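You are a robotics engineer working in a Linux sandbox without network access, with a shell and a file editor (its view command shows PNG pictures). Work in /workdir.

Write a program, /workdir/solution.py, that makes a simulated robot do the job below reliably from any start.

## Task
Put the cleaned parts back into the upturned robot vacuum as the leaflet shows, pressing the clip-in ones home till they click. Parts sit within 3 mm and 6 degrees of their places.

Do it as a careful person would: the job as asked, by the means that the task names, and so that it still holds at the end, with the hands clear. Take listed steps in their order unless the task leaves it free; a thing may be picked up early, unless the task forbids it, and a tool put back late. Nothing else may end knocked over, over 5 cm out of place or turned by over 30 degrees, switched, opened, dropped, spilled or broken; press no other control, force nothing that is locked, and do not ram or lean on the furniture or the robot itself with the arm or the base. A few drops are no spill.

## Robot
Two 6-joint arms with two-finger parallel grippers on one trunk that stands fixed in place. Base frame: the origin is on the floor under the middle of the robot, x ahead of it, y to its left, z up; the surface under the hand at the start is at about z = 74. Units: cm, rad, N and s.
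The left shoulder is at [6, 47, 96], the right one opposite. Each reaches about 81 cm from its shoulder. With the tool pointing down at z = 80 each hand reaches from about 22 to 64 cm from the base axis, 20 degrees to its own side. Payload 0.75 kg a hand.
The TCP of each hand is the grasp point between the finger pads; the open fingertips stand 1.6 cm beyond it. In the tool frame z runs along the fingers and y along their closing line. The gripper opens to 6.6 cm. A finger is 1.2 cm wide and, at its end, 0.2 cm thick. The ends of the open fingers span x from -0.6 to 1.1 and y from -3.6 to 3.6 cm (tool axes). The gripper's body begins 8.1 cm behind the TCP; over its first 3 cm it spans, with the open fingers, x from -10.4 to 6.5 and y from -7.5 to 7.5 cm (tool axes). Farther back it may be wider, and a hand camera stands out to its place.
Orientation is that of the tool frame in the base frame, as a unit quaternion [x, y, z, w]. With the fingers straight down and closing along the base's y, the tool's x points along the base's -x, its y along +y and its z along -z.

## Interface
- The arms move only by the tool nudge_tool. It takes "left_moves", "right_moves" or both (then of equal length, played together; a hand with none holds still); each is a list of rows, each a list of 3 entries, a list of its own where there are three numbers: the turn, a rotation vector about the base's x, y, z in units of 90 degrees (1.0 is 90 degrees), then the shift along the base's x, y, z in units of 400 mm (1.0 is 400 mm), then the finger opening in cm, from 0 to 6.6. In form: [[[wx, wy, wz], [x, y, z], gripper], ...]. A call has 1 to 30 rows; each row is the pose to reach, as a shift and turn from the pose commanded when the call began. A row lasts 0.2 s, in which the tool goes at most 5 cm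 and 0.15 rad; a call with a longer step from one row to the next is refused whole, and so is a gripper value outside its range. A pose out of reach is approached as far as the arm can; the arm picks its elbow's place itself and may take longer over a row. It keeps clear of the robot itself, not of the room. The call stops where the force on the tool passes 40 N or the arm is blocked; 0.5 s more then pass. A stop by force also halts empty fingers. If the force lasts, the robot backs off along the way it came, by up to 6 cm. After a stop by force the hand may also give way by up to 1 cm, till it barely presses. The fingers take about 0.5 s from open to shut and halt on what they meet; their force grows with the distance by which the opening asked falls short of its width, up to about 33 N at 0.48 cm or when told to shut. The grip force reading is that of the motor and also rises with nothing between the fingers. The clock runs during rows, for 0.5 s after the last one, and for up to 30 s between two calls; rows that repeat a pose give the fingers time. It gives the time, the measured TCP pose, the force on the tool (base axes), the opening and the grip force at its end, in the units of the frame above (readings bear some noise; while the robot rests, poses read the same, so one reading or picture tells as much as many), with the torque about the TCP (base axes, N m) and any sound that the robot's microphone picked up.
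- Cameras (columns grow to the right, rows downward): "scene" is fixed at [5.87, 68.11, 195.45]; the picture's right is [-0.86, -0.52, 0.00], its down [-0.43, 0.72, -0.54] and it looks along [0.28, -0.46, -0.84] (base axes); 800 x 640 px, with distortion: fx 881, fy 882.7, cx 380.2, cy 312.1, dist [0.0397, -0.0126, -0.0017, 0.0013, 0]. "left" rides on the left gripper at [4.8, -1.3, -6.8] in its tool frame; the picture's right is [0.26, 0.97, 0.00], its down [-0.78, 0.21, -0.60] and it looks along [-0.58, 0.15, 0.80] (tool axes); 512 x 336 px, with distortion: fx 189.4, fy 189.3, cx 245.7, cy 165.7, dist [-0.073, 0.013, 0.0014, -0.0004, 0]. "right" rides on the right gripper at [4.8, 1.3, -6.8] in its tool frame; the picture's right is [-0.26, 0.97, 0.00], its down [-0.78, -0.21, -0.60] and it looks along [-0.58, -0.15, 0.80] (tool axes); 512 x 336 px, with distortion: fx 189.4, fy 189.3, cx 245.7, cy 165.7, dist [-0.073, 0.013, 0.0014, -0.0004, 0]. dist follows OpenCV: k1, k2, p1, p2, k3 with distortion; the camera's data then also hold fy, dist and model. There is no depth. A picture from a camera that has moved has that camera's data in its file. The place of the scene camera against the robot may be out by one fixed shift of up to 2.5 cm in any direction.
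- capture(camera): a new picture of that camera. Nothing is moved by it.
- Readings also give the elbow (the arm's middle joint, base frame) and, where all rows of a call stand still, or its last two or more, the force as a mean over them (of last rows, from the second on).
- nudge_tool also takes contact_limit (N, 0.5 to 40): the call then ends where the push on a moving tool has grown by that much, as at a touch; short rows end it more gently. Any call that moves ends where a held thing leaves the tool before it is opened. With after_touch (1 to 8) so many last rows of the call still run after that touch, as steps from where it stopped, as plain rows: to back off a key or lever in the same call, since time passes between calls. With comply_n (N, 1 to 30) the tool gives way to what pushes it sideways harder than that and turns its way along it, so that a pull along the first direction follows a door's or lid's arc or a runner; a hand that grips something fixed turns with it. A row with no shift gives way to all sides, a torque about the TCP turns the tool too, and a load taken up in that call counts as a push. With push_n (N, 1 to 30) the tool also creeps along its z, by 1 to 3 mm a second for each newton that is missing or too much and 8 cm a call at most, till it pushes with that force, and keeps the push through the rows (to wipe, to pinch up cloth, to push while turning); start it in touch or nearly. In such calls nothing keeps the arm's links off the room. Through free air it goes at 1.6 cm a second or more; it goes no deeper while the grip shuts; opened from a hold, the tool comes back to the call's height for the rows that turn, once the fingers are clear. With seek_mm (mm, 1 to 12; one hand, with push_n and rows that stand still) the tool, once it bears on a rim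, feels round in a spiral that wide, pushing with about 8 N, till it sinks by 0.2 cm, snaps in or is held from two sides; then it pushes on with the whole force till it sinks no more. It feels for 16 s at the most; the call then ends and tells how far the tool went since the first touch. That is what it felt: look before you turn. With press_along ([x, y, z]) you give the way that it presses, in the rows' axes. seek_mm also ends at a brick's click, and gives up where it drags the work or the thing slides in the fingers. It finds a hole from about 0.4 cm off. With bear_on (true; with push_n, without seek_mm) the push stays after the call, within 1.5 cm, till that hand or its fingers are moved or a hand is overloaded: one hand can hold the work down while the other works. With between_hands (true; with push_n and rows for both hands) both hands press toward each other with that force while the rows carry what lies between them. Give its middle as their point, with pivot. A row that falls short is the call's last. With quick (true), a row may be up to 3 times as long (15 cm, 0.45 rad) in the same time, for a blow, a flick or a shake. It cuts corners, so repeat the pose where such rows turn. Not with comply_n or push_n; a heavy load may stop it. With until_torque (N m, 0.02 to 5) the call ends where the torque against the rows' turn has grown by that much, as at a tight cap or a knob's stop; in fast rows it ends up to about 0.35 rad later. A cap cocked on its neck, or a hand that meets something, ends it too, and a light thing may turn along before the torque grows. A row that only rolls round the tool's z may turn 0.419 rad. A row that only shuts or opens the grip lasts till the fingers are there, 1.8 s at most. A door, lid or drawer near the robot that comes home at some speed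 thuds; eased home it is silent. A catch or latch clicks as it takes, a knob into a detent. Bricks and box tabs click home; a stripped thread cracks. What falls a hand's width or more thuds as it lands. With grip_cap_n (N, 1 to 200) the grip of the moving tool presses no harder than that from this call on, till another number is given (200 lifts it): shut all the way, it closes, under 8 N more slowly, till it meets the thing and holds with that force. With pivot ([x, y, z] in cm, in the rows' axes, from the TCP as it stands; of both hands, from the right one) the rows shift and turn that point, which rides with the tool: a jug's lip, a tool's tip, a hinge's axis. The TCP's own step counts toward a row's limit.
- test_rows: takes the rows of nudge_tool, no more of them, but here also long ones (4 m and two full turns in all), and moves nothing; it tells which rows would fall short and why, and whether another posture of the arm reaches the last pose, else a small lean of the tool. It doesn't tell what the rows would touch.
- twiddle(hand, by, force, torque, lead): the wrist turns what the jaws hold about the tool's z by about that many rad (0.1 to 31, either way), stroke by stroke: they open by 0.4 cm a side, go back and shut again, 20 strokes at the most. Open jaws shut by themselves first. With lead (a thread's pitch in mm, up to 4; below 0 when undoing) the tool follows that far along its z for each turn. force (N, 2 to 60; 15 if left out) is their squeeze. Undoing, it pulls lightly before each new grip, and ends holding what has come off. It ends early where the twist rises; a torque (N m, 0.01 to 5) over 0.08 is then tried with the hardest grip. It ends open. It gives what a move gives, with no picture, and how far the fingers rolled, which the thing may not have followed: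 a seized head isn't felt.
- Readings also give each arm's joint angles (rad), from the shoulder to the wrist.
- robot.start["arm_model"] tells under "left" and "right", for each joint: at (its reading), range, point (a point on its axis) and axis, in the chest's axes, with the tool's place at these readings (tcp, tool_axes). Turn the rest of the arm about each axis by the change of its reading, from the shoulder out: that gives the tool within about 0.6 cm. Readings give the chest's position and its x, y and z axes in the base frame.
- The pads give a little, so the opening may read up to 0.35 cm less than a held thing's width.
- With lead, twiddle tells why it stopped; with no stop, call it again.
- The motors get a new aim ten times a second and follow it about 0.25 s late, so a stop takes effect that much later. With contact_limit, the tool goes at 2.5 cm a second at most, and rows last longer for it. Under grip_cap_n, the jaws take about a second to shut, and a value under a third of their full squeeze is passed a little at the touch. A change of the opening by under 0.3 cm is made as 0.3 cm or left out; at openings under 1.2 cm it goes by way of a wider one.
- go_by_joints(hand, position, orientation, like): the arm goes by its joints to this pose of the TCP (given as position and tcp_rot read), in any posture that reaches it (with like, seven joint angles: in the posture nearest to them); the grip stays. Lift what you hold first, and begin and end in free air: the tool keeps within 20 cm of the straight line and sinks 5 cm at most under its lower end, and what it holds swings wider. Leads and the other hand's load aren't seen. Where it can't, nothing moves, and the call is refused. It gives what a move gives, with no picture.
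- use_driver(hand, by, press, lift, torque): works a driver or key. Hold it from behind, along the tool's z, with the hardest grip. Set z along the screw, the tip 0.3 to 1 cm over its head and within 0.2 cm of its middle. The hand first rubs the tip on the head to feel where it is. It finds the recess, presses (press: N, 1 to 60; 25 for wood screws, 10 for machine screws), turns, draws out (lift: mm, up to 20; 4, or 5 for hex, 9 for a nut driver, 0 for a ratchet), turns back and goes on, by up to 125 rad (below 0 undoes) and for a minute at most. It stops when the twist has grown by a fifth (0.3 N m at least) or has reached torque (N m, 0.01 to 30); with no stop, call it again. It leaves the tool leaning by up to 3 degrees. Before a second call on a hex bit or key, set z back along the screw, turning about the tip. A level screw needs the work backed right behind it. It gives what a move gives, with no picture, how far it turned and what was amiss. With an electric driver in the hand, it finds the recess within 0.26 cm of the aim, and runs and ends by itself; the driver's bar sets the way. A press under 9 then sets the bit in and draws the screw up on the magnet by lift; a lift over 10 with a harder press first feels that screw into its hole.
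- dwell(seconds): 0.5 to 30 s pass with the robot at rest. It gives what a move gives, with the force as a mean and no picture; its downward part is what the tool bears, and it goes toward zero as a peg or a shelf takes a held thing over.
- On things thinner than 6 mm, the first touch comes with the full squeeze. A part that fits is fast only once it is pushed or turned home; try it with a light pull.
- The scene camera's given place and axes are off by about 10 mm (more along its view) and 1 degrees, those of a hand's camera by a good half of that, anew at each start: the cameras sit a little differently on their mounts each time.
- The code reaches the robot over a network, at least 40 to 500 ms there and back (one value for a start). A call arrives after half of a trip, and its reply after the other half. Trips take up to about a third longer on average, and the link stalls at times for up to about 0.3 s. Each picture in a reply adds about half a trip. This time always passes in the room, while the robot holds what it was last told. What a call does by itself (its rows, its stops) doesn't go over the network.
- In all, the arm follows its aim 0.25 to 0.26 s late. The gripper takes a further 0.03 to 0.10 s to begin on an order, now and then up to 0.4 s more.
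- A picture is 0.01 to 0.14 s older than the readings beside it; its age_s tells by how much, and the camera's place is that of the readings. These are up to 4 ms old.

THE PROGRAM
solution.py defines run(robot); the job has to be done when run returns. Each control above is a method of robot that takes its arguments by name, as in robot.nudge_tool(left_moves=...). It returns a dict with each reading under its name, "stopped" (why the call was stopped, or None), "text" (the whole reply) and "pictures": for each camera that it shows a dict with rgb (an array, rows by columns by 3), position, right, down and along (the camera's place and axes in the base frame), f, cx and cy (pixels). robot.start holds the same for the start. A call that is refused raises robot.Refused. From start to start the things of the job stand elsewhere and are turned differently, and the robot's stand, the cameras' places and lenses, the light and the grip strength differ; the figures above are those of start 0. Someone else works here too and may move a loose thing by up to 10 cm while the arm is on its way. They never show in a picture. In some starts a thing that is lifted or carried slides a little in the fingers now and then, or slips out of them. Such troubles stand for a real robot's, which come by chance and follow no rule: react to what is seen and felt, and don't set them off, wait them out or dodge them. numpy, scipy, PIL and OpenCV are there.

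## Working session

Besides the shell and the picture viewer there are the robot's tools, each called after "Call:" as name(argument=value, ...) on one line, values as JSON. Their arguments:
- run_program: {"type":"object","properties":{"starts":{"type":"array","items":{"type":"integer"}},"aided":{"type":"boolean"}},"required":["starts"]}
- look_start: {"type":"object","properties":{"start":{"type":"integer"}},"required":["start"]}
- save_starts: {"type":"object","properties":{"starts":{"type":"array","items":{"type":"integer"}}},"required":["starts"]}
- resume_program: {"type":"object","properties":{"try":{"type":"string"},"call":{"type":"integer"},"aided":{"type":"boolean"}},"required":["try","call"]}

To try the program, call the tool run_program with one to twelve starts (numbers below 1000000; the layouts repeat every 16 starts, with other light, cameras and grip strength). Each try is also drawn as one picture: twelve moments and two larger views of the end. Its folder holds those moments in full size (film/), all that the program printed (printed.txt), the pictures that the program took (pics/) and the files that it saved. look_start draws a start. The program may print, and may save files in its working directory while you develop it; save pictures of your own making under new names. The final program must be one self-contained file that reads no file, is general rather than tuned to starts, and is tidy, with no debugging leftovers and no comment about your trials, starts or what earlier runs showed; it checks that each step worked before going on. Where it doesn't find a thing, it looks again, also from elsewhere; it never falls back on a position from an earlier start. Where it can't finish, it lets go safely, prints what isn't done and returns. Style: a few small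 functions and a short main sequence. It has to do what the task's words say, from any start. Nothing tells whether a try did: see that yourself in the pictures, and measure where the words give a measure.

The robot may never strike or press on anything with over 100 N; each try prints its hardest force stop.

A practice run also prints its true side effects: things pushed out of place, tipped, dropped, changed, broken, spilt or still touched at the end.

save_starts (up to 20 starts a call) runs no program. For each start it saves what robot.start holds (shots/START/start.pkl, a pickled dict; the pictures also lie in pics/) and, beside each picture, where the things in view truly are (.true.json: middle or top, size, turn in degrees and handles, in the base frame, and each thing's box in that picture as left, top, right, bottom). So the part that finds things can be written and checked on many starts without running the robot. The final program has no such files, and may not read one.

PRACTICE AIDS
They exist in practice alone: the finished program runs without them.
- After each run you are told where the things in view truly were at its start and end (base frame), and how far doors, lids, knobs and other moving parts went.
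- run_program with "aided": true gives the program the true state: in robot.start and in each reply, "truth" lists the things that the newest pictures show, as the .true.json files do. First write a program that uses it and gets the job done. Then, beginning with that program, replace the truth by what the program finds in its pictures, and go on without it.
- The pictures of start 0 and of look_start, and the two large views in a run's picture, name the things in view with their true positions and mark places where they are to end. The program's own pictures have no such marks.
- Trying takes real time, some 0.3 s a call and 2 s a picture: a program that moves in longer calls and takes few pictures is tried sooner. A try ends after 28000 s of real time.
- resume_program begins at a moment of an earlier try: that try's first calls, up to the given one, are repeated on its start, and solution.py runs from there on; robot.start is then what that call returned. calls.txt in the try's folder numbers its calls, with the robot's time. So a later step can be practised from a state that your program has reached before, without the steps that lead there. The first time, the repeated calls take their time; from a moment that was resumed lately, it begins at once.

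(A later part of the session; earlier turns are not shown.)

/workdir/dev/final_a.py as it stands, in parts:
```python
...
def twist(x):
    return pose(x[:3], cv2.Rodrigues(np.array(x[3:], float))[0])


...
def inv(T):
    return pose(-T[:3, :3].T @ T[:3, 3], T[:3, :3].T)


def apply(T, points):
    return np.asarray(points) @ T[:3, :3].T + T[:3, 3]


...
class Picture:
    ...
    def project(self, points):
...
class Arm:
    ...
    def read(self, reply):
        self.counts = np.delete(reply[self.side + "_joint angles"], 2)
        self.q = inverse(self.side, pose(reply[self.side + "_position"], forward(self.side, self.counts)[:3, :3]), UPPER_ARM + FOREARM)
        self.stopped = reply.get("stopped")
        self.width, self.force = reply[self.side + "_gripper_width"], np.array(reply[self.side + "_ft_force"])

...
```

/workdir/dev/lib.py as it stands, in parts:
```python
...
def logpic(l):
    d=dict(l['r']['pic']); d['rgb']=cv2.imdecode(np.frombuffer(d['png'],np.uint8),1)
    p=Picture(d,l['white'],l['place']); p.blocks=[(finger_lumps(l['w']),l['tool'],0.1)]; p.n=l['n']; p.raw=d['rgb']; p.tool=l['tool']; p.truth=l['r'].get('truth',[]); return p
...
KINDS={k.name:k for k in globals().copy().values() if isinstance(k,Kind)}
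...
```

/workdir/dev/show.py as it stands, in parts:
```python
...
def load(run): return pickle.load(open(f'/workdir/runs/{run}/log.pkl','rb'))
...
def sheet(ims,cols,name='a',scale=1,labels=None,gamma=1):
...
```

Call:
run_program(starts=[1,3,13,0,8,2], aided=true)

```text
start 1: the program ran to its end; ended at 1278 s after 813 calls; force stops 0; side effects: none; picture: runs/023_start1/film.png
truly, at the start (base frame, cm): robot vacuum middle [46.2, -8.4, 77.9], turned -89.0 degrees; battery pack middle [41.3, 14.5, 75.0], turned -124.0 degrees; brush roller middle [28.1, -36.5, 75.4], turned 105.0 degrees; brush roller middle [34.8, -33.7, 75.4], turned -86.0 degrees; foam filter middle [35.3, -52.6, 74.6], turned 18.0 degrees; pleated filter middle [47.0, -52.6, 74.7], turned -41.0 degrees; battery cover middle [32.7, 38.8, 74.5], turned 10.0 degrees; drive wheel unit middle [42.0, 25.1, 75.6], turned -141.0 degrees; drive wheel unit middle [47.6, 38.8, 75.6], turned -31.0 degrees; swivel caster middle [32.8, 27.9, 75.7], turned -37.0 degrees; side brush middle [56.2, 17.3, 74.8], turned 81.0 degrees; side brush middle [56.1, 36.4, 74.8], turned 50.0 degrees; roller guard middle [43.9, -35.9, 75.2], turned -101.0 degrees; dust cassette middle [62.6, -32.1, 76.0], turned -157.0 degrees; cassette lid middle [57.5, -51.2, 74.5], turned 109.0 degrees; leaflet middle [74.0, 22.0, 87.3], turned -90.0 degrees
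truly, at the end (base frame, cm): robot vacuum middle [46.2, -8.4, 77.9], turned -89.0 degrees; battery pack middle [31.8, 19.8, 75.0], turned -119.0 degrees; brush roller middle [28.1, -36.5, 75.4], turned 105.0 degrees; brush roller middle [34.8, -33.7, 75.4], turned -86.0 degrees; foam filter middle [35.3, -52.6, 74.6], turned 18.0 degrees; pleated filter middle [43.5, -50.9, 74.7], turned -89.0 degrees; battery cover middle [39.6, 15.7, 74.5], turned 28.0 degrees; drive wheel unit middle [42.0, 25.1, 75.6], turned -141.0 degrees; drive wheel unit middle [47.6, 38.8, 75.6], turned -31.0 degrees; swivel caster middle [31.6, 35.1, 75.7], turned -110.0 degrees; side brush middle [56.2, 17.3, 74.8], turned 81.0 degrees; side brush middle [54.3, 39.2, 75.1], turned -92.0 degrees; roller guard middle [43.9, -35.9, 75.2], turned -101.0 degrees; dust cassette middle [62.0, -24.1, 76.0], turned 104.0 degrees; cassette lid middle [56.3, -49.2, 74.5], turned 99.0 degrees
[187] RESULT battery pack over 1.0
[352] RESULT battery cover over 1.0
[491] RESULT swivel caster upended 1.0
[545] side brush over unknown attitude
[545] RESULT side brush over None
[636] RESULT pleated filter over 1.0
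[724] RESULT cassette lid over 1.0
[811] RESULT dust cassette over 1.0

start 3: the program ran to its end; ended at 1176 s after 756 calls; force stops 0; side effects: none; picture: runs/023_start3/film.png
truly, at the start (base frame, cm): robot vacuum middle [40.8, -12.5, 77.9], turned -90.0 degrees; battery pack middle [29.5, 9.7, 75.0], turned -57.0 degrees; brush roller middle [23.2, -37.3, 75.4], turned 95.0 degrees; brush roller middle [29.6, -42.2, 75.4], turned -91.0 degrees; foam filter middle [23.6, -49.1, 74.6], turned 78.0 degrees; pleated filter middle [26.7, -60.6, 74.7], turned -123.0 degrees; battery cover middle [39.5, 38.1, 74.5], turned 119.0 degrees; drive wheel unit middle [40.3, 13.3, 75.6], turned 126.0 degrees; drive wheel unit middle [26.3, 22.4, 75.6], turned -131.0 degrees; swivel caster middle [22.0, 7.4, 75.7], turned -42.0 degrees; side brush middle [51.4, 9.1, 74.8], turned -61.0 degrees; side brush middle [53.4, 26.9, 74.8], turned 80.0 degrees; roller guard middle [42.7, -43.7, 75.2], turned -98.0 degrees; dust cassette middle [57.3, -43.4, 76.0], turned 150.0 degrees; cassette lid middle [46.4, -60.3, 74.5], turned -31.0 degrees; leaflet middle [69.8, 17.1, 87.3], turned -89.0 degrees
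truly, at the end (base frame, cm): robot vacuum middle [40.8, -12.5, 77.9], turned -90.0 degrees; battery pack middle [39.0, 23.4, 75.0], turned 60.0 degrees; brush roller middle [23.2, -37.3, 75.4], turned 95.0 degrees; brush roller middle [29.6, -42.2, 75.4], turned -91.0 degrees; foam filter middle [23.6, -49.1, 74.6], turned 78.0 degrees; pleated filter middle [51.2, -50.4, 74.7], turned 57.0 degrees; battery cover middle [36.9, 35.1, 74.5], turned -143.0 degrees; drive wheel unit middle [40.7, 13.6, 75.6], turned 131.0 degrees; drive wheel unit middle [26.3, 22.4, 75.6], turned -131.0 degrees; swivel caster middle [31.5, -54.4, 75.7], turned -83.0 degrees; side brush middle [46.6, 32.2, 74.8], turned 63.0 degrees; side brush middle [53.4, 26.9, 74.8], turned 80.0 degrees; roller guard middle [42.7, -43.7, 75.2], turned -98.0 degrees; dust cassette middle [57.5, -43.3, 76.0], turned 149.0 degrees; cassette lid middle [31.7, 10.7, 76.2], turned 29.0 degrees
[220] RESULT battery pack over 1.0
[311] RESULT battery cover over 1.0
[454] RESULT swivel caster upended 1.0
[576] RESULT side brush over 1.0
[625] pleated filter over the fingers met something above the pleated filter
[625] RESULT pleated filter over 1.0
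[706] cassette lid over unknown attitude
[706] RESULT cassette lid over None
[740] dust cassette over something is in the way of the dust cassette
[754] RESULT dust cassette over 1.0

start 13: the program ran to its end; ended at 998 s after 706 calls; force stops 0; side effects: none; picture: runs/023_start13/film.png
truly, at the start (base frame, cm): robot vacuum middle [45.5, -10.9, 77.9], turned -90.0 degrees; battery pack middle [50.2, 13.8, 75.0], turned 81.0 degrees; brush roller middle [43.1, -40.6, 75.4], turned 87.0 degrees; brush roller middle [32.1, -42.4, 75.4], turned -81.0 degrees; foam filter middle [31.1, -64.0, 74.6], turned -12.0 degrees; pleated filter middle [39.3, -59.7, 74.7], turned -35.0 degrees; battery cover middle [51.1, 31.5, 74.5], turned -13.0 degrees; drive wheel unit middle [36.9, 11.4, 75.6], turned -85.0 degrees; drive wheel unit middle [27.4, 10.4, 75.6], turned -8.0 degrees; swivel caster middle [24.6, -0.9, 75.7], turned 122.0 degrees; side brush middle [60.2, 23.9, 74.8], turned -97.0 degrees; side brush middle [34.9, 37.5, 74.8], turned -105.0 degrees; roller guard middle [57.2, -47.1, 75.2], turned -176.0 degrees; dust cassette middle [61.6, -35.5, 76.0], turned -170.0 degrees; cassette lid middle [55.6, -58.8, 74.5], turned -35.0 degrees; leaflet middle [74.0, 17.0, 87.3], turned -90.0 degrees
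truly, at the end (base frame, cm): robot vacuum middle [45.5, -10.9, 77.9], turned -90.0 degrees; battery pack middle [30.2, 19.3, 75.0], turned 30.0 degrees; brush roller middle [43.1, -40.6, 75.4], turned 87.0 degrees; brush roller middle [32.1, -42.4, 75.4], turned -81.0 degrees; foam filter middle [31.1, -64.0, 74.6], turned -12.0 degrees; pleated filter middle [39.4, -62.1, 74.7], turned -90.0 degrees; battery cover middle [42.1, 31.6, 74.5], turned 64.0 degrees; drive wheel unit middle [36.9, 11.4, 75.6], turned -85.0 degrees; drive wheel unit middle [27.4, 10.4, 75.6], turned -8.0 degrees; swivel caster middle [31.5, -54.3, 75.7], turned 114.0 degrees; side brush middle [60.2, 23.9, 74.8], turned -97.0 degrees; side brush middle [46.5, 20.7, 74.8], turned 57.0 degrees; roller guard middle [57.2, -47.1, 75.2], turned -176.0 degrees; dust cassette middle [58.0, -28.8, 76.0], turned -91.0 degrees; cassette lid middle [55.6, -58.8, 74.5], turned -35.0 degrees
[189] RESULT battery pack over 1.0
[309] RESULT battery cover over 1.0
[436] RESULT swivel caster upended 1.0
[525] RESULT side brush over 1.0
[615] RESULT pleated filter over 1.0
[615] cassette lid over no route to upset it
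[615] RESULT cassette lid over 1.0
[705] RESULT dust cassette over 1.0

start 0: the program ran to its end; ended at 1315 s after 717 calls; force stops 0; side effects: none; picture: runs/023_start0/film.png
truly, at the start (base frame, cm): robot vacuum middle [42.3, -1.5, 77.9], turned -87.0 degrees; battery pack middle [31.6, 22.7, 75.0], turned -61.0 degrees; brush roller middle [31.4, -32.2, 75.4], turned -92.0 degrees; brush roller middle [37.0, -26.5, 75.4], turned -90.0 degrees; foam filter middle [67.3, -42.0, 74.6], turned 9.0 degrees; pleated filter middle [31.6, -52.1, 74.7], turned -48.0 degrees; battery cover middle [49.2, 39.7, 74.5], turned -89.0 degrees; drive wheel unit middle [52.5, 19.6, 76.7], turned -85.0 degrees; drive wheel unit middle [41.8, 22.1, 75.6], turned 86.0 degrees; swivel caster middle [39.1, 34.2, 75.7], turned 125.0 degrees; side brush middle [57.6, 28.0, 74.8], turned 88.0 degrees; side brush middle [55.7, 40.5, 74.8], turned -92.0 degrees; roller guard middle [49.2, -28.8, 75.2], turned -79.0 degrees; dust cassette middle [72.2, -25.0, 76.0], turned 137.0 degrees; cassette lid middle [45.6, -49.5, 74.5], turned 121.0 degrees; leaflet middle [74.1, 28.9, 87.3], turned -93.0 degrees
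truly, at the end (base frame, cm): robot vacuum middle [42.3, -1.5, 77.9], turned -87.0 degrees; battery pack middle [47.2, 22.6, 76.5], turned 109.0 degrees; brush roller middle [31.4, -32.2, 75.4], turned -92.0 degrees; brush roller middle [37.0, -26.5, 75.4], turned -90.0 degrees; foam filter middle [67.3, -42.0, 74.6], turned 9.0 degrees; pleated filter middle [31.8, -50.5, 74.7], turned -89.0 degrees; battery cover middle [48.5, 37.1, 74.5], turned 90.0 degrees; drive wheel unit middle [52.9, 19.2, 76.7], turned -80.0 degrees; drive wheel unit middle [41.6, 21.6, 75.6], turned 79.0 degrees; swivel caster middle [38.8, 31.6, 75.7], turned -103.0 degrees; side brush middle [57.6, 28.0, 74.8], turned 88.0 degrees; side brush middle [55.7, 40.5, 74.8], turned -92.0 degrees; roller guard middle [49.2, -28.8, 75.2], turned -79.0 degrees; dust cassette middle [72.2, -25.0, 76.0], turned 137.0 degrees; cassette lid middle [43.4, -50.6, 74.5], turned -151.0 degrees
[198] battery pack aside something is in the way of the battery pack
[199] a part is no longer in the fingers
[202] RESULT battery pack aside -0.05
[395] RESULT battery cover over -1.0
[530] RESULT swivel caster 140 1.0
[530] side brush aside no route to upset it
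[530] RESULT side brush aside 1.0
[626] RESULT pleated filter over 1.0
[716] RESULT cassette lid over 1.0
[716] dust cassette aside no route to upset it
[716] RESULT dust cassette aside 1.0

start 8: the program ran to its end; ended at 1003 s after 633 calls; force stops 0; side effects: none; picture: runs/023_start8/film.png
truly, at the start (base frame, cm): robot vacuum middle [37.7, -6.6, 77.9], turned -88.0 degrees; battery pack middle [31.3, 15.5, 75.0], turned 50.0 degrees; brush roller middle [31.9, -26.3, 75.4], turned 5.0 degrees; brush roller middle [67.1, -25.9, 75.4], turned 94.0 degrees; foam filter middle [43.7, -27.1, 74.6], turned -96.0 degrees; pleated filter middle [35.3, -56.3, 74.7], turned -97.0 degrees; battery cover middle [38.1, 43.3, 74.5], turned 84.0 degrees; drive wheel unit middle [26.4, 39.6, 75.6], turned -101.0 degrees; drive wheel unit middle [43.1, 18.3, 75.6], turned -91.0 degrees; swivel caster middle [34.5, 28.3, 75.7], turned -134.0 degrees; side brush middle [52.6, 26.2, 74.8], turned 63.0 degrees; side brush middle [52.6, 37.4, 74.8], turned -107.0 degrees; roller guard middle [28.9, -39.3, 75.2], turned 170.0 degrees; dust cassette middle [52.0, -34.3, 76.0], turned -94.0 degrees; cassette lid middle [51.0, -46.7, 74.5], turned -171.0 degrees; leaflet middle [68.6, 24.1, 87.3], turned -91.0 degrees
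truly, at the end (base frame, cm): robot vacuum middle [37.7, -6.6, 77.9], turned -88.0 degrees; battery pack middle [27.3, 23.8, 75.0], turned 31.0 degrees; brush roller middle [31.9, -26.3, 75.4], turned 5.0 degrees; brush roller middle [67.1, -25.9, 75.4], turned 94.0 degrees; foam filter middle [43.7, -27.1, 74.6], turned -96.0 degrees; pleated filter middle [43.1, -39.1, 74.7], turned -60.0 degrees; battery cover middle [38.1, 37.7, 74.5], turned -114.0 degrees; drive wheel unit middle [26.4, 39.6, 75.6], turned -101.0 degrees; drive wheel unit middle [44.9, 17.3, 75.6], turned -90.0 degrees; swivel caster middle [43.2, 27.2, 75.7], turned -112.0 degrees; side brush middle [52.6, 26.2, 74.8], turned 63.0 degrees; side brush middle [46.4, 33.6, 74.8], turned 151.0 degrees; roller guard middle [28.9, -39.3, 75.2], turned 170.0 degrees; dust cassette middle [52.1, -34.3, 76.0], turned -94.0 degrees; cassette lid middle [51.0, -46.7, 74.5], turned -171.0 degrees
[270] RESULT battery pack aside 1.0
[364] RESULT battery cover over 1.0
[493] RESULT swivel caster 140 1.0
[538] RESULT side brush aside 1.0
[632] RESULT pleated filter over 1.0
[632] cassette lid over no route to upset it
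[632] RESULT cassette lid over 1.0
[632] dust cassette aside no route to upset it
[632] RESULT dust cassette aside 1.0

start 2: the program ran to its end; ended at 848 s after 583 calls; force stops 0; side effects: none; picture: runs/023_start2/film.png
truly, at the start (base frame, cm): robot vacuum middle [45.1, 3.0, 77.9], turned -90.0 degrees; battery pack middle [31.4, 45.4, 75.0], turned 106.0 degrees; brush roller middle [33.7, -30.8, 75.4], turned 111.0 degrees; brush roller middle [26.7, -4.6, 75.4], turned -90.0 degrees; foam filter middle [31.6, -44.2, 74.6], turned -115.0 degrees; pleated filter middle [35.8, -18.8, 74.7], turned -26.0 degrees; battery cover middle [46.1, 48.0, 74.5], turned 136.0 degrees; drive wheel unit middle [38.1, 22.9, 75.6], turned -94.0 degrees; drive wheel unit middle [38.1, 33.8, 75.6], turned 28.0 degrees; swivel caster middle [29.2, 26.2, 75.7], turned -122.0 degrees; side brush middle [58.2, 37.6, 74.8], turned 87.0 degrees; side brush middle [56.3, 26.7, 74.8], turned -149.0 degrees; roller guard middle [45.0, -22.7, 75.2], turned -91.0 degrees; dust cassette middle [63.1, -20.5, 76.0], turned 26.0 degrees; cassette lid middle [60.9, -37.3, 74.5], turned 143.0 degrees
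truly, at the end (base frame, cm): robot vacuum middle [45.1, 3.0, 77.9], turned -90.0 degrees; battery pack middle [34.4, 43.4, 75.0], turned -116.0 degrees; brush roller middle [33.7, -30.8, 75.4], turned 111.0 degrees; brush roller middle [26.7, -4.6, 75.4], turned -90.0 degrees; foam filter middle [31.6, -44.2, 74.6], turned -115.0 degrees; pleated filter middle [41.0, -39.3, 74.7], turned -60.0 degrees; battery cover middle [45.0, 33.8, 74.5], turned -91.0 degrees; drive wheel unit middle [38.1, 22.9, 75.6], turned -94.0 degrees; swivel caster middle [47.2, 42.6, 75.7], turned 98.0 degrees; side brush middle [58.2, 37.6, 74.8], turned 87.0 degrees; side brush middle [54.6, 22.0, 74.8], turned 0.0 degrees; roller guard middle [45.0, -22.7, 75.2], turned -91.0 degrees; dust cassette middle [63.1, -20.5, 76.0], turned 26.0 degrees; cassette lid middle [60.9, -37.3, 74.5], turned 143.0 degrees
[235] RESULT battery pack aside 1.0
[323] RESULT battery cover over 1.0
[454] RESULT swivel caster 140 1.0
[496] RESULT side brush aside 1.0
[582] RESULT pleated filter over 1.0
[582] cassette lid over no route to upset it
[582] RESULT cassette lid over 1.0
[582] dust cassette aside no route to upset it
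[582] RESULT dust cassette aside 1.0
```

```bash
cd /workdir; cp dev/final_a.py solution.py; for s in 1 3 13 0 8 2; do echo == $s; grep -E "SHOT|FIT|!!|choose_route|drag" runs/023_start$s/trace.txt | sed -E "s/\{'name': '[a-z ]+', //; s/'size': \[[^]]*\], //; s/, 'box.*//; s/'//g" | cut -c1-170; done
```

```text
== 1
[139] SHOT over battery pack [131, 133, 135, 137, 139] centre: [34.8, 13.5, 75.0], yaw: -151.0, tilt: 180, foot_top_z: [74.0, 76.0]}
[139] FIT q1.01 [34.97 13.49 76.02] [44.9 -174.2 0.2]
[139] choose_route n0 battery pack left w3.8 tilt -50/55 turn None from [35. 13.] to [33. 22.]
[187] SHOT after battery pack [179, 181, 183, 185, 187] centre: [31.8, 19.8, 75.0], yaw: -119.0, tilt: 0, foot_top_z: [74.0, 76.0]}
[187] FIT q1.11 [31.92 19.77 73.99] [-0.1 0.2 -119.5]
[187] !! RESULT battery pack over 1.0
[265] SHOT over battery cover [257, 259, 261, 263, 265] centre: [36.5, 12.6, 74.5], yaw: 37.0, tilt: 180, foot_top_z: [74.0, 75.0]}
[265] FIT q0.75 [36.63 12.54 75.09] [56.4 -170.9 0.1]
[265] choose_route n0 battery cover left w5.0 tilt 0/0 turn None from [37. 13.] to [39. 16.]
[307] SHOT after battery cover [299, 301, 303, 305, 307] centre: [39.5, 15.6, 77.7], yaw: 30.0, tilt: 179, foot_top_z: [77.1, 78.4]}
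[307] FIT q0.75 [39.69 15.41 75.11] [45.4 -173.9 -0.2]
[307] choose_route n0 battery cover left w5.0 tilt -50/55 turn None from [40. 15.] to [42. 17.]
[352] SHOT after battery cover [344, 346, 348, 350, 352] centre: [39.6, 15.7, 74.5], yaw: 28.0, tilt: 0, foot_top_z: [74.0, 75.0]}
[352] FIT q1.13 [39.68 15.71 73.92] [0.1 0.1 27.5]
[352] !! RESULT battery cover over 1.0
[442] SHOT upended swivel caster [434, 436, 438, 440, 442] centre: [55.1, 27.3, 75.5], yaw: -172.0, tilt: 91, foot_top_z: [73.8, 77.3]}
[442] FIT q1.00 [55.33 25.71 75.37] [-69.0 70.6 67.9]
[442] choose_route n0 swivel caster left w3.1 tilt -41/50 turn None from [55. 26.] to [32. 35.]
[491] SHOT after swivel caster [483, 485, 487, 489, 491] centre: [31.6, 35.1, 75.7], yaw: -110.0, tilt: 0, foot_top_z: [74.0, 77.3]}
[491] FIT q0.83 [31.79 35.04 73.86] [-0.1 0.2 -110.8]
[491] !! RESULT swivel caster upended 1.0
[545] SHOT over side brush [537, 539, 541, 543, 545] centre: [54.3, 39.2, 75.1], yaw: -92.0, tilt: 90, foot_top_z: [73.3, 76.9]}
[545] !! side brush over unknown attitude
[545] !! RESULT side brush over None
[590] SHOT over pleated filter [582, 584, 586, 588, 590] centre: [47.4, -53.5, 74.7], yaw: -90.0, tilt: 180, foot_top_z: [74.0, 75.4]}
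[590] FIT q1.22 [47.37 -53.42 75.5] [-126.3 128.1 -0.1]
[590] choose_route n0 pleated filter right w4.6 tilt -50/55 turn None from [ 47. -53.] to [ 43. -49.]
[636] SHOT after pleated filter [628, 630, 632, 634, 636] centre: [43.5, -50.9, 74.7], yaw: -89.0, tilt: 0, foot_top_z: [74.0, 75.4]}
[636] FIT q1.05 [43.52 -50.8 73.85] [-0.0 0.5 90.0]
[636] !! RESULT pleated filter over 1.0
[679] SHOT over cassette lid [671, 673, 675, 677, 679] centre: [55.2, -55.9, 74.5], yaw: -91.0, tilt: 180, foot_top_z: [74.0, 75.0]}
[679] FIT q0.93 [55.14 -55.84 75.45] [126.1 -128.4 0.2]
[679] choose_route n0 cassette lid right w5.6 tilt -50/55 turn None from [ 55. -56.] to [ 55. -46.]
[724] SHOT after cassette lid [716, 718, 720, 722, 724] centre: [56.3, -49.2, 74.5], yaw: 99.0, tilt: 0, foot_top_z: [74.0, 75.0]}
[724] FIT q1.00 [56.22 -49.22 74.23] [-0.4 -0.7 98.3]
[724] !! RESULT cassette lid over 1.0
[811] SHOT over dust cassette [803, 805, 807, 809, 811] centre: [62.0, -24.1, 76.0], yaw: 104.0, tilt: 0, foot_top_z: [74.0, 78.0]}
[811] FIT q1.10 [62.06 -23.86 73.79] [1.7 -1.2 103.8]
[811] !! RESULT dust cassette over 1.0
== 3
[173] SHOT over battery pack [165, 167, 169, 171, 173] centre: [35.3, 27.4, 77.6], yaw: 60.0, tilt: 90, foot_top_z: [74.0, 81.2]}
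[173] FIT q0.99 [36.28 28.06 77.56] [91.1 52.9 -90.3]
[173] choose_route n0 battery pack left w3.8 tilt 56/-35 turn None from [36. 28.] to [39. 23.]
[220] SHOT after battery pack [212, 214, 216, 218, 220] centre: [39.0, 23.4, 75.0], yaw: 60.0, tilt: 0, foot_top_z: [74.0, 76.0]}
[220] FIT q1.14 [39.48 23.22 74.03] [0.0 0.1 60.0]
[220] !! RESULT battery pack over 1.0
[265] SHOT over battery cover [257, 259, 261, 263, 265] centre: [48.8, 34.5, 74.5], yaw: -121.0, tilt: 180, foot_top_z: [74.0, 75.0]}
[265] FIT q0.71 [49.26 34.36 75.21] [88.6 -156.6 0.2]
[265] choose_route n0 battery cover left w5.0 tilt -50/55 turn None from [49. 34.] to [37. 34.]
[311] SHOT after battery cover [303, 305, 307, 309, 311] centre: [36.9, 35.1, 74.5], yaw: -143.0, tilt: 0, foot_top_z: [74.0, 75.0]}
[311] FIT q1.15 [37.33 34.97 74.0] [-0.0 -0.0 -143.5]
[311] !! RESULT battery cover over 1.0
[403] SHOT upended swivel caster [395, 397, 399, 401, 403] centre: [50.9, -50.6, 75.5], yaw: -172.0, tilt: 91, foot_top_z: [73.8, 77.3]}
[403] FIT q0.87 [51.1 -49.24 75.48] [68.9 69.8 -68.6]
[403] choose_route n0 swivel caster right w3.1 tilt -40/50 turn None from [ 51. -49.] to [ 32. -55.]
[454] SHOT after swivel caster [446, 448, 450, 452, 454] centre: [31.5, -54.4, 75.7], yaw: -83.0, tilt: 0, foot_top_z: [74.0, 77.3]}
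[454] FIT q0.98 [31.69 -54.58 73.87] [-0.0 0.1 -78.9]
[454] !! RESULT swivel caster upended 1.0
[532] SHOT over side brush [524, 526, 528, 530, 532] centre: [50.9, 36.4, 74.8], yaw: 80.0, tilt: 180, foot_top_z: [74.0, 75.7]}
[532] FIT q1.01 [51.42 36.2 75.66] [137.9 115.5 0.2]
[532] choose_route n0 side brush left w2.2 tilt -50/55 turn None from [51. 36.] to [46. 28.]
[576] SHOT after side brush [568, 570, 572, 574, 576] centre: [46.6, 32.2, 74.8], yaw: 63.0, tilt: 0, foot_top_z: [74.0, 75.7]}
[576] FIT q1.11 [47.09 31.97 74.06] [0.0 -0.2 63.3]
[576] !! RESULT side brush over 1.0
[625] !! pleated filter over the fingers met something above the pleated filter
[625] !! RESULT pleated filter over 1.0
[706] SHOT over cassette lid [698, 700, 702, 704, 706] centre: [31.2, 10.2, 76.1], yaw: 29.0, tilt: 164, foot_top_z: [74.0, 78.3]}
[706] !! cassette lid over unknown attitude
[706] !! RESULT cassette lid over None
[740] !! dust cassette over something is in the way of the dust cassette
[754] !! RESULT dust cassette over 1.0
== 13
[142] SHOT over battery pack [134, 136, 138, 140, 142] centre: [33.4, 21.2, 75.0], yaw: 30.0, tilt: 180, foot_top_z: [74.0, 76.0]}
[142] FIT q1.05 [34.34 20.94 76.03] [173.9 46.1 0.1]
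[142] choose_route n0 battery pack left w3.8 tilt -50/55 turn None from [34. 21.] to [29. 18.]
[189] SHOT after battery pack [181, 183, 185, 187, 189] centre: [30.2, 19.3, 75.0], yaw: 30.0, tilt: 0, foot_top_z: [74.0, 76.0]}
[189] FIT q1.13 [31.16 19.06 74.07] [-0.1 0.1 30.0]
[189] !! RESULT battery pack over 1.0
[266] SHOT over battery cover [258, 260, 262, 264, 266] centre: [44.5, 34.6, 74.5], yaw: 59.0, tilt: 180, foot_top_z: [74.0, 75.0]}
[266] FIT q0.74 [45.46 34.33 75.25] [88.6 -156.6 0.5]
[266] choose_route n0 battery cover left w5.0 tilt -50/55 turn None from [45. 34.] to [42. 29.]
[309] SHOT after battery cover [301, 303, 305, 307, 309] centre: [42.1, 31.6, 74.5], yaw: 64.0, tilt: 0, foot_top_z: [74.0, 75.0]}
[309] FIT q1.15 [43.04 31.32 74.03] [-0.2 -0.0 63.5]
[309] !! RESULT battery cover over 1.0
[392] SHOT upended swivel caster [384, 386, 388, 390, 392] centre: [47.1, -61.9, 75.5], yaw: -39.0, tilt: 91, foot_top_z: [73.8, 77.3]}
[392] FIT q1.03 [46.38 -63.72 75.34] [-44.5 82.6 43.8]
[392] choose_route n0 swivel caster right w3.1 tilt -41/50 turn None from [ 46. -64.] to [ 32. -55.]
[436] SHOT after swivel caster [428, 430, 432, 434, 436] centre: [31.5, -54.3, 75.7], yaw: 114.0, tilt: 0, foot_top_z: [74.0, 77.3]}
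[436] FIT q0.85 [31.79 -54.54 73.85] [-0.0 -0.0 111.8]
[436] !! RESULT swivel caster upended 1.0
[483] SHOT over side brush [475, 477, 479, 481, 483] centre: [47.5, 22.6, 74.8], yaw: 58.0, tilt: 180, foot_top_z: [74.0, 75.7]}
[483] FIT q1.00 [48.47 22.28 75.64] [-87.6 157.2 -0.2]
[483] choose_route n0 side brush left w2.2 tilt -50/55 turn None from [48. 22.] to [46. 17.]
[525] SHOT after side brush [517, 519, 521, 523, 525] centre: [46.5, 20.7, 74.8], yaw: 57.0, tilt: 0, foot_top_z: [74.0, 75.7]}
[525] FIT q1.11 [47.4 20.4 74.07] [-0.0 -0.1 56.8]
[525] !! RESULT side brush over 1.0
[569] SHOT over pleated filter [561, 563, 565, 567, 569] centre: [41.9, -64.5, 74.7], yaw: -120.0, tilt: 180, foot_top_z: [74.0, 75.4]}
[569] FIT q1.22 [42.06 -64.91 75.4] [-89.4 156.1 -0.3]
[569] choose_route n0 pleated filter right w4.6 tilt -50/55 turn None from [ 42. -65.] to [ 39. -60.]
[615] SHOT after pleated filter [607, 609, 611, 613, 615] centre: [39.4, -62.1, 74.7], yaw: -90.0, tilt: 0, foot_top_z: [74.0, 75.4]}
[615] FIT q0.91 [39.51 -62.44 73.94] [0.0 0.4 89.9]
[615] !! RESULT pleated filter over 1.0
[615] !! cassette lid over no route to upset it
[615] !! RESULT cassette lid over 1.0
[705] SHOT over dust cassette [697, 699, 701, 703, 705] centre: [58.0, -28.8, 76.0], yaw: -91.0, tilt: 0, foot_top_z: [74.0, 78.0]}
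[705] FIT q1.05 [58.73 -29.39 73.74] [-1.0 -0.7 -91.6]
[705] !! RESULT dust cassette over 1.0
== 0
[170] SHOT upended battery pack [162, 164, 166, 168, 170] centre: [50.4, 27.4, 77.6], yaw: 89.0, tilt: 90, foot_top_z: [74.0, 81.2]}
[170] FIT q0.82 [51.31 28.03 77.55] [71.4 65.6 -73.7]
[198] !! battery pack aside something is in the way of the battery pack
[199] !! a part is no longer in the fingers
[202] !! RESULT battery pack aside -0.05
[250] SHOT over battery cover [242, 244, 246, 248, 250] centre: [45.5, 41.8, 74.5], yaw: 90.0, tilt: 180, foot_top_z: [74.0, 75.0]}
[250] FIT q0.79 [46.39 41.59 75.13] [-126.7 127.5 -0.2]
[250] choose_route n0 NONE battery cover at [46.39 41.59 75.13]
[264] drag n14 battery cover by [ 0.69 -3.94 0. ] TRUE deck xy [-40.6 5.6] foot -7.0 yaw 177 tilt 180 vac [42.3, -1.5] -87.0
[274] SHOT after battery cover [266, 268, 270, 272, 274] centre: [45.5, 41.8, 74.5], yaw: 90.0, tilt: 180, foot_top_z: [74.0, 75.0]}
[274] FIT q0.47 [46.65 40.61 75.23] [-128.0 -126.6 0.1]
[274] choose_route n0 NONE battery cover at [46.65 40.61 75.23]
[288] drag n14 battery cover by [ 0.69 -3.94 0. ] TRUE deck xy [-37.4 7. ] foot -7.0 yaw 177 tilt 180 vac [42.3, -1.5] -87.0
[298] SHOT after battery cover [290, 292, 294, 296, 298] centre: [45.5, 41.8, 74.5], yaw: 90.0, tilt: 180, foot_top_z: [74.0, 75.0]}
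[298] FIT q0.06 [46.1 41.23 75.0] [-179.7 -10.0 0.0]
[298] choose_route n0 NONE battery cover at [46.1 41.23 75. ]
[311] drag n13 battery cover by [ 2. -3.46 0. ] TRUE deck xy [-35.2 7.2] foot -7.0 yaw 177 tilt 180 vac [42.3, -1.5] -87.0
[321] SHOT after battery cover [313, 315, 317, 319, 321] centre: [47.6, 34.0, 74.5], yaw: 90.0, tilt: 180, foot_top_z: [74.0, 75.0]}
[321] FIT q0.78 [48.42 33.77 75.09] [-126.8 127.3 -0.3]
[321] choose_route n0 NONE battery cover at [48.42 33.77 75.09]
[336] drag n15 battery cover by [0.69 3.94 0. ] TRUE deck xy [-37.9 8.6] foot -7.0 yaw 177 tilt 180 vac [42.3, -1.5] -87.0
[346] SHOT after battery cover [338, 340, 342, 344, 346] centre: [47.6, 34.0, 74.5], yaw: 90.0, tilt: 180, foot_top_z: [74.0, 75.0]}
[346] FIT q0.28 [48.13 34.78 74.99] [180.0 -0.6 -0.6]
[346] choose_route n0 NONE battery cover at [48.13 34.78 74.99]
[360] drag n14 battery cover by [ 0.69 -3.94 0. ] TRUE deck xy [-34.9 9.2] foot -7.0 yaw 177 tilt 180 vac [42.3, -1.5] -87.0
[370] SHOT after battery cover [362, 364, 366, 368, 370] centre: [47.6, 34.0, 74.5], yaw: 90.0, tilt: 180, foot_top_z: [74.0, 75.0]}
[370] FIT q0.27 [48.89 35.56 75.0] [-6.9 -179.6 1.0]
[370] choose_route n0 NONE battery cover at [48.89 35.56 75. ]
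[385] drag n15 battery cover by [-0.69 3.94 0. ] TRUE deck xy [-38.2 8.2] foot -7.0 yaw 177 tilt 180 vac [42.3, -1.5] -87.0
[395] SHOT after battery cover [387, 389, 391, 393, 395] centre: [48.5, 37.1, 74.5], yaw: 90.0, tilt: 180, foot_top_z: [74.0, 75.0]}
[395] FIT q0.78 [49.36 36.81 75.1] [127.3 127.0 0.3]
[395] !! RESULT battery cover over -1.0
[484] SHOT 140 swivel caster [476, 478, 480, 482, 484] centre: [34.6, 28.1, 75.5], yaw: -25.0, tilt: 91, foot_top_z: [73.5, 77.6]}
[484] FIT q0.93 [36.22 29.31 75.49] [89.7 53.7 -89.3]
[484] choose_route n0 swivel caster left w3.1 tilt 50/-40 turn None from [36. 29.] to [39. 31.]
[530] SHOT after swivel caster [522, 524, 526, 528, 530] centre: [38.8, 31.6, 75.7], yaw: -103.0, tilt: 0, foot_top_z: [74.0, 77.3]}
[530] FIT q0.83 [39.64 31.29 73.88] [0.1 -0.0 72.1]
[530] !! RESULT swivel caster 140 1.0
[530] !! side brush aside no route to upset it
[530] !! RESULT side brush aside 1.0
[575] SHOT over pleated filter [567, 569, 571, 573, 575] centre: [51.3, -45.1, 74.7], yaw: -90.0, tilt: 180, foot_top_z: [74.0, 75.4]}
[575] FIT q1.23 [51.48 -45.67 75.43] [127.6 126.7 0.2]
[575] choose_route n0 pleated filter right w4.6 tilt -50/55 turn None from [ 51. -46.] to [ 32. -49.]
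[626] SHOT after pleated filter [618, 620, 622, 624, 626] centre: [31.8, -50.5, 74.7], yaw: -89.0, tilt: 0, foot_top_z: [74.0, 75.4]}
[626] FIT q1.00 [31.89 -50.81 73.73] [0.5 -0.3 91.0]
[626] !! RESULT pleated filter over 1.0
[671] SHOT over cassette lid [663, 665, 667, 669, 671] centre: [43.4, -55.3, 74.5], yaw: 90.0, tilt: 180, foot_top_z: [74.0, 75.0]}
[671] FIT q0.89 [43.31 -55.72 75.31] [-126.4 128.1 -0.2]
[671] choose_route n0 cassette lid right w5.6 tilt -50/55 turn None from [ 43. -56.] to [ 40. -53.]
[716] SHOT after cassette lid [708, 710, 712, 714, 716] centre: [43.4, -50.6, 74.5], yaw: -151.0, tilt: 0, foot_top_z: [74.0, 75.0]}
[716] FIT q0.85 [43.4 -51.03 74.12] [-0.3 0.2 27.9]
[716] !! RESULT cassette lid over 1.0
[716] !! dust cassette aside no route to upset it
[716] !! RESULT dust cassette aside 1.0
== 8
[172] SHOT upended battery pack [164, 166, 168, 170, 172] centre: [27.5, 23.4, 77.6], yaw: 29.0, tilt: 90, foot_top_z: [74.0, 81.2]}
[172] FIT q0.79 [28.58 23.81 77.58] [110.7 29.4 -110.5]
[222] SHOT aside battery pack [214, 216, 218, 220, 222] centre: [43.2, 31.0, 75.9], yaw: -120.0, tilt: 90, foot_top_z: [74.0, 77.8]}
[222] FIT q1.07 [42.5 31.61 75.97] [80.9 47.3 47.3]
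[222] choose_route n0 battery pack left w2.0 tilt 5/50 turn None from [42. 32.] to [28. 24.]
[270] SHOT after battery pack [262, 264, 266, 268, 270] centre: [27.3, 23.8, 75.0], yaw: 31.0, tilt: 0, foot_top_z: [74.0, 76.0]}
[270] FIT q1.13 [27.46 23.79 74.05] [0.1 0.1 31.2]
[270] !! RESULT battery pack aside 1.0
[317] SHOT over battery cover [309, 311, 313, 315, 317] centre: [41.2, 38.3, 74.5], yaw: -120.0, tilt: 180, foot_top_z: [74.0, 75.0]}
[317] FIT q0.72 [41.3 38.32 75.27] [155.3 90.2 0.4]
[317] choose_route n0 battery cover left w5.0 tilt -50/55 turn None from [41. 38.] to [38. 36.]
[320] choose_route n0 battery cover left w5.0 tilt -50/55 turn None from [42. 39.] to [38. 36.]
[364] SHOT after battery cover [356, 358, 360, 362, 364] centre: [38.1, 37.7, 74.5], yaw: -114.0, tilt: 0, foot_top_z: [74.0, 75.0]}
[364] FIT q1.15 [38.21 37.66 74.1] [-0.2 -0.1 66.4]
[364] !! RESULT battery cover over 1.0
[449] SHOT 140 swivel caster [441, 443, 445, 447, 449] centre: [22.9, 31.5, 75.5], yaw: 66.0, tilt: 91, foot_top_z: [73.7, 77.4]}
[449] FIT q0.85 [21.56 32.25 75.49] [23.4 87.9 -23.3]
[449] choose_route n0 swivel caster left w3.1 tilt 50/-40 turn None from [22. 32.] to [43. 27.]
[493] SHOT after swivel caster [485, 487, 489, 491, 493] centre: [43.2, 27.2, 75.7], yaw: -112.0, tilt: 0, foot_top_z: [74.0, 77.3]}
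[493] FIT q1.02 [43.4 27.25 73.96] [-0.0 -0.0 66.7]
[493] !! RESULT swivel caster 140 1.0
[538] SHOT aside side brush [530, 532, 534, 536, 538] centre: [46.4, 33.6, 74.8], yaw: 151.0, tilt: 0, foot_top_z: [74.0, 75.7]}
[538] FIT q1.12 [46.5 33.67 74.1] [-0.5 0.1 151.1]
[538] !! RESULT side brush aside 1.0
[586] SHOT over pleated filter [578, 580, 582, 584, 586] centre: [31.2, -53.5, 74.7], yaw: -91.0, tilt: 180, foot_top_z: [74.0, 75.4]}
[586] FIT q1.25 [31.74 -53.51 75.4] [-126.8 127.7 -0.1]
[586] choose_route n0 pleated filter right w4.6 tilt 50/-55 turn None from [ 32. -54.] to [ 42. -37.]
[632] SHOT after pleated filter [624, 626, 628, 630, 632] centre: [43.1, -39.1, 74.7], yaw: -60.0, tilt: 0, foot_top_z: [74.0, 75.4]}
[632] FIT q1.04 [43.61 -39.03 73.81] [-0.0 0.8 120.5]
[632] !! RESULT pleated filter over 1.0
[632] !! cassette lid over no route to upset it
[632] !! RESULT cassette lid over 1.0
[632] !! dust cassette aside no route to upset it
[632] !! RESULT dust cassette aside 1.0
== 2
[140] SHOT upended battery pack [132, 134, 136, 138, 140] centre: [35.4, 43.0, 77.6], yaw: -30.0, tilt: 90, foot_top_z: [74.0, 81.2]}
[140] FIT q0.98 [34.81 43.41 77.6] [23.3 88.0 -23.3]
[188] SHOT aside battery pack [180, 182, 184, 186, 188] centre: [47.0, 31.2, 75.9], yaw: -120.0, tilt: 90, foot_top_z: [74.0, 77.8]}
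[188] FIT q0.88 [48.22 30.63 75.95] [52.4 -91.0 -90.9]
[188] choose_route n0 battery pack left w2.0 tilt 5/50 turn None from [48. 31.] to [35. 43.]
[235] SHOT after battery pack [227, 229, 231, 233, 235] centre: [34.4, 43.4, 75.0], yaw: -116.0, tilt: 0, foot_top_z: [74.0, 76.0]}
[235] FIT q1.12 [34.56 43.36 74.06] [-0.1 0.2 -116.3]
[235] !! RESULT battery pack aside 1.0
[278] SHOT over battery cover [270, 272, 274, 276, 278] centre: [51.0, 46.1, 74.5], yaw: -90.0, tilt: 180, foot_top_z: [74.0, 75.0]}
[278] FIT q0.76 [51.16 46.2 75.29] [126.8 127.3 0.5]
[278] choose_route n0 battery cover left w5.0 tilt -50/55 turn None from [51. 46.] to [46. 32.]
[323] SHOT after battery cover [315, 317, 319, 321, 323] centre: [45.0, 33.8, 74.5], yaw: -91.0, tilt: 0, foot_top_z: [74.0, 75.0]}
[323] FIT q1.14 [45.32 33.72 74.06] [-0.2 -0.3 89.0]
[323] !! RESULT battery cover over 1.0
[408] SHOT 140 swivel caster [400, 402, 404, 406, 408] centre: [43.2, 50.0, 75.5], yaw: -173.0, tilt: 91, foot_top_z: [73.8, 77.3]}
[408] FIT q0.85 [43.46 48.37 75.58] [-68.8 70.0 68.4]
[408] choose_route n0 swivel caster left w3.1 tilt 50/-40 turn None from [43. 48.] to [47. 43.]
[454] SHOT after swivel caster [446, 448, 450, 452, 454] centre: [47.2, 42.6, 75.7], yaw: 98.0, tilt: 0, foot_top_z: [74.0, 77.3]}
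[454] FIT q0.78 [47.54 42.67 73.99] [-0.0 -0.1 6.1]
[454] !! RESULT swivel caster 140 1.0
[496] SHOT aside side brush [488, 490, 492, 494, 496] centre: [54.6, 22.0, 74.8], yaw: 0.0, tilt: 0, foot_top_z: [74.0, 75.7]}
[496] FIT q1.13 [55.05 22.07 74.05] [0.0 -0.3 0.4]
[496] !! RESULT side brush aside 1.0
[582] SHOT over pleated filter [574, 576, 578, 580, 582] centre: [41.0, -39.3, 74.7], yaw: -60.0, tilt: 0, foot_top_z: [74.0, 75.4]}
[582] FIT q0.94 [41.5 -39.36 73.85] [-0.6 0.0 -60.3]
[582] !! RESULT pleated filter over 1.0
[582] !! cassette lid over no route to upset it
[582] !! RESULT cassette lid over 1.0
[582] !! dust cassette aside no route to upset it
[582] !! RESULT dust cassette aside 1.0
```

```bash
cd /workdir/dev; cat show.py | head -30; cat > shots.py <<'EOF'
from lib import *
import re
def shots(runs):
    for run in runs:
        L=load(run); byn={l['n']:l for l in L if l['call']=='capture' and 'place' in l}
        fits={int(m[0]):(np.array(m[1].split(),float),np.array(m[2].split(),float)) for m in re.findall(r'\[(\d+)\] FIT q\S+ \[([^\]]*)\] \[([^\]]*)\]',open('/workdir/runs/%s/trace.txt'%run).read())}
        for l in L:
            if 'shot' in l:
                tag,name,ns,t=l['shot']; f=fits.get(l['n'])
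                yield dict(run=run,L=L,n=l['n'],tag=tag,kind=KINDS[name],P=[logpic(byn[n]) for n in ns],t=t,place=None if f is None else twist(np.r_[f[0],np.radians(f[1])]))
RUNS=['023_start%d'%s for s in (1,3,13,0,8,2)]
def crop(p,at,half,size=200):
    T=apply(inv(p.place),at); c=p.project(T); h=half*p.f[0]/T[2]; s=size/(2*h)
    return cv2.warpAffine((255*np.clip(p.rgb*0.75,0,1)**0.65).astype(np.uint8),np.array([[s,0,size/2-s*c[0]],[0,s,size/2-s*c[1]]]),(size,size),flags=cv2.INTER_CUBIC)
if __name__=='__main__':
    rows={}
    for s in shots(RUNS):
        if s['place'] is None: continue
        k=s['kind']; rows.setdefault(k.name,[]).append((s['t']['tilt'],crop(s['P'][-1],apply(s['place'],k.size*Z/2),k.size.max()*.65,190)))
    ims=[];lab=[]
    for name,r in rows.items():
        if name=='dust cassette': continue
        r=[x for x in r if x[0]>45][:6]+[x for x in r if x[0]<45][:2]; r+=[(0,r[0][1]*0)]*(8-len(r)); ims+=[x[1] for x in r]; lab+=[x[0] for x in r]
    sheet(ims,8,'a',labels=lab)
EOF
python3 shots.py
```

```text
import cv2,numpy as np,pickle
def load(run): return pickle.load(open(f'/workdir/runs/{run}/log.pkl','rb'))
def shots(L): return [l for l in L if l['kind']=='shot']
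def pic(l): return list(l['r']['pictures'].values())[0]
def sheet(ims,cols,name='a',scale=1,labels=None,gamma=1):
    out=[]
    for k,i in enumerate(ims):
        i=np.ascontiguousarray(i[:,:,::-1]) if i.ndim==3 else cv2.cvtColor(i,cv2.COLOR_GRAY2BGR)
        if gamma!=1: i=(255*(i/255.)**gamma).astype(np.uint8)
        if scale!=1: i=cv2.resize(i,None,fx=scale,fy=scale,interpolation=cv2.INTER_CUBIC if scale>1 else cv2.INTER_AREA)
        cv2.putText(i,str(labels[k] if labels is not None else k),(4,16),0,0.55,(0,255,255),1,cv2.LINE_AA); out.append(i)
    h=max(i.shape[0] for i in out); w=max(i.shape[1] for i in out)
    out=[cv2.copyMakeBorder(i,0,h-i.shape[0],0,w-i.shape[1],0) for i in out]
    while len(out)%cols: out.append(out[0]*0)
    cv2.imwrite(f'/workdir/pics/{name}.png',np.vstack([np.hstack(out[i:i+cols]) for i in range(0,len(out),cols)]))
```

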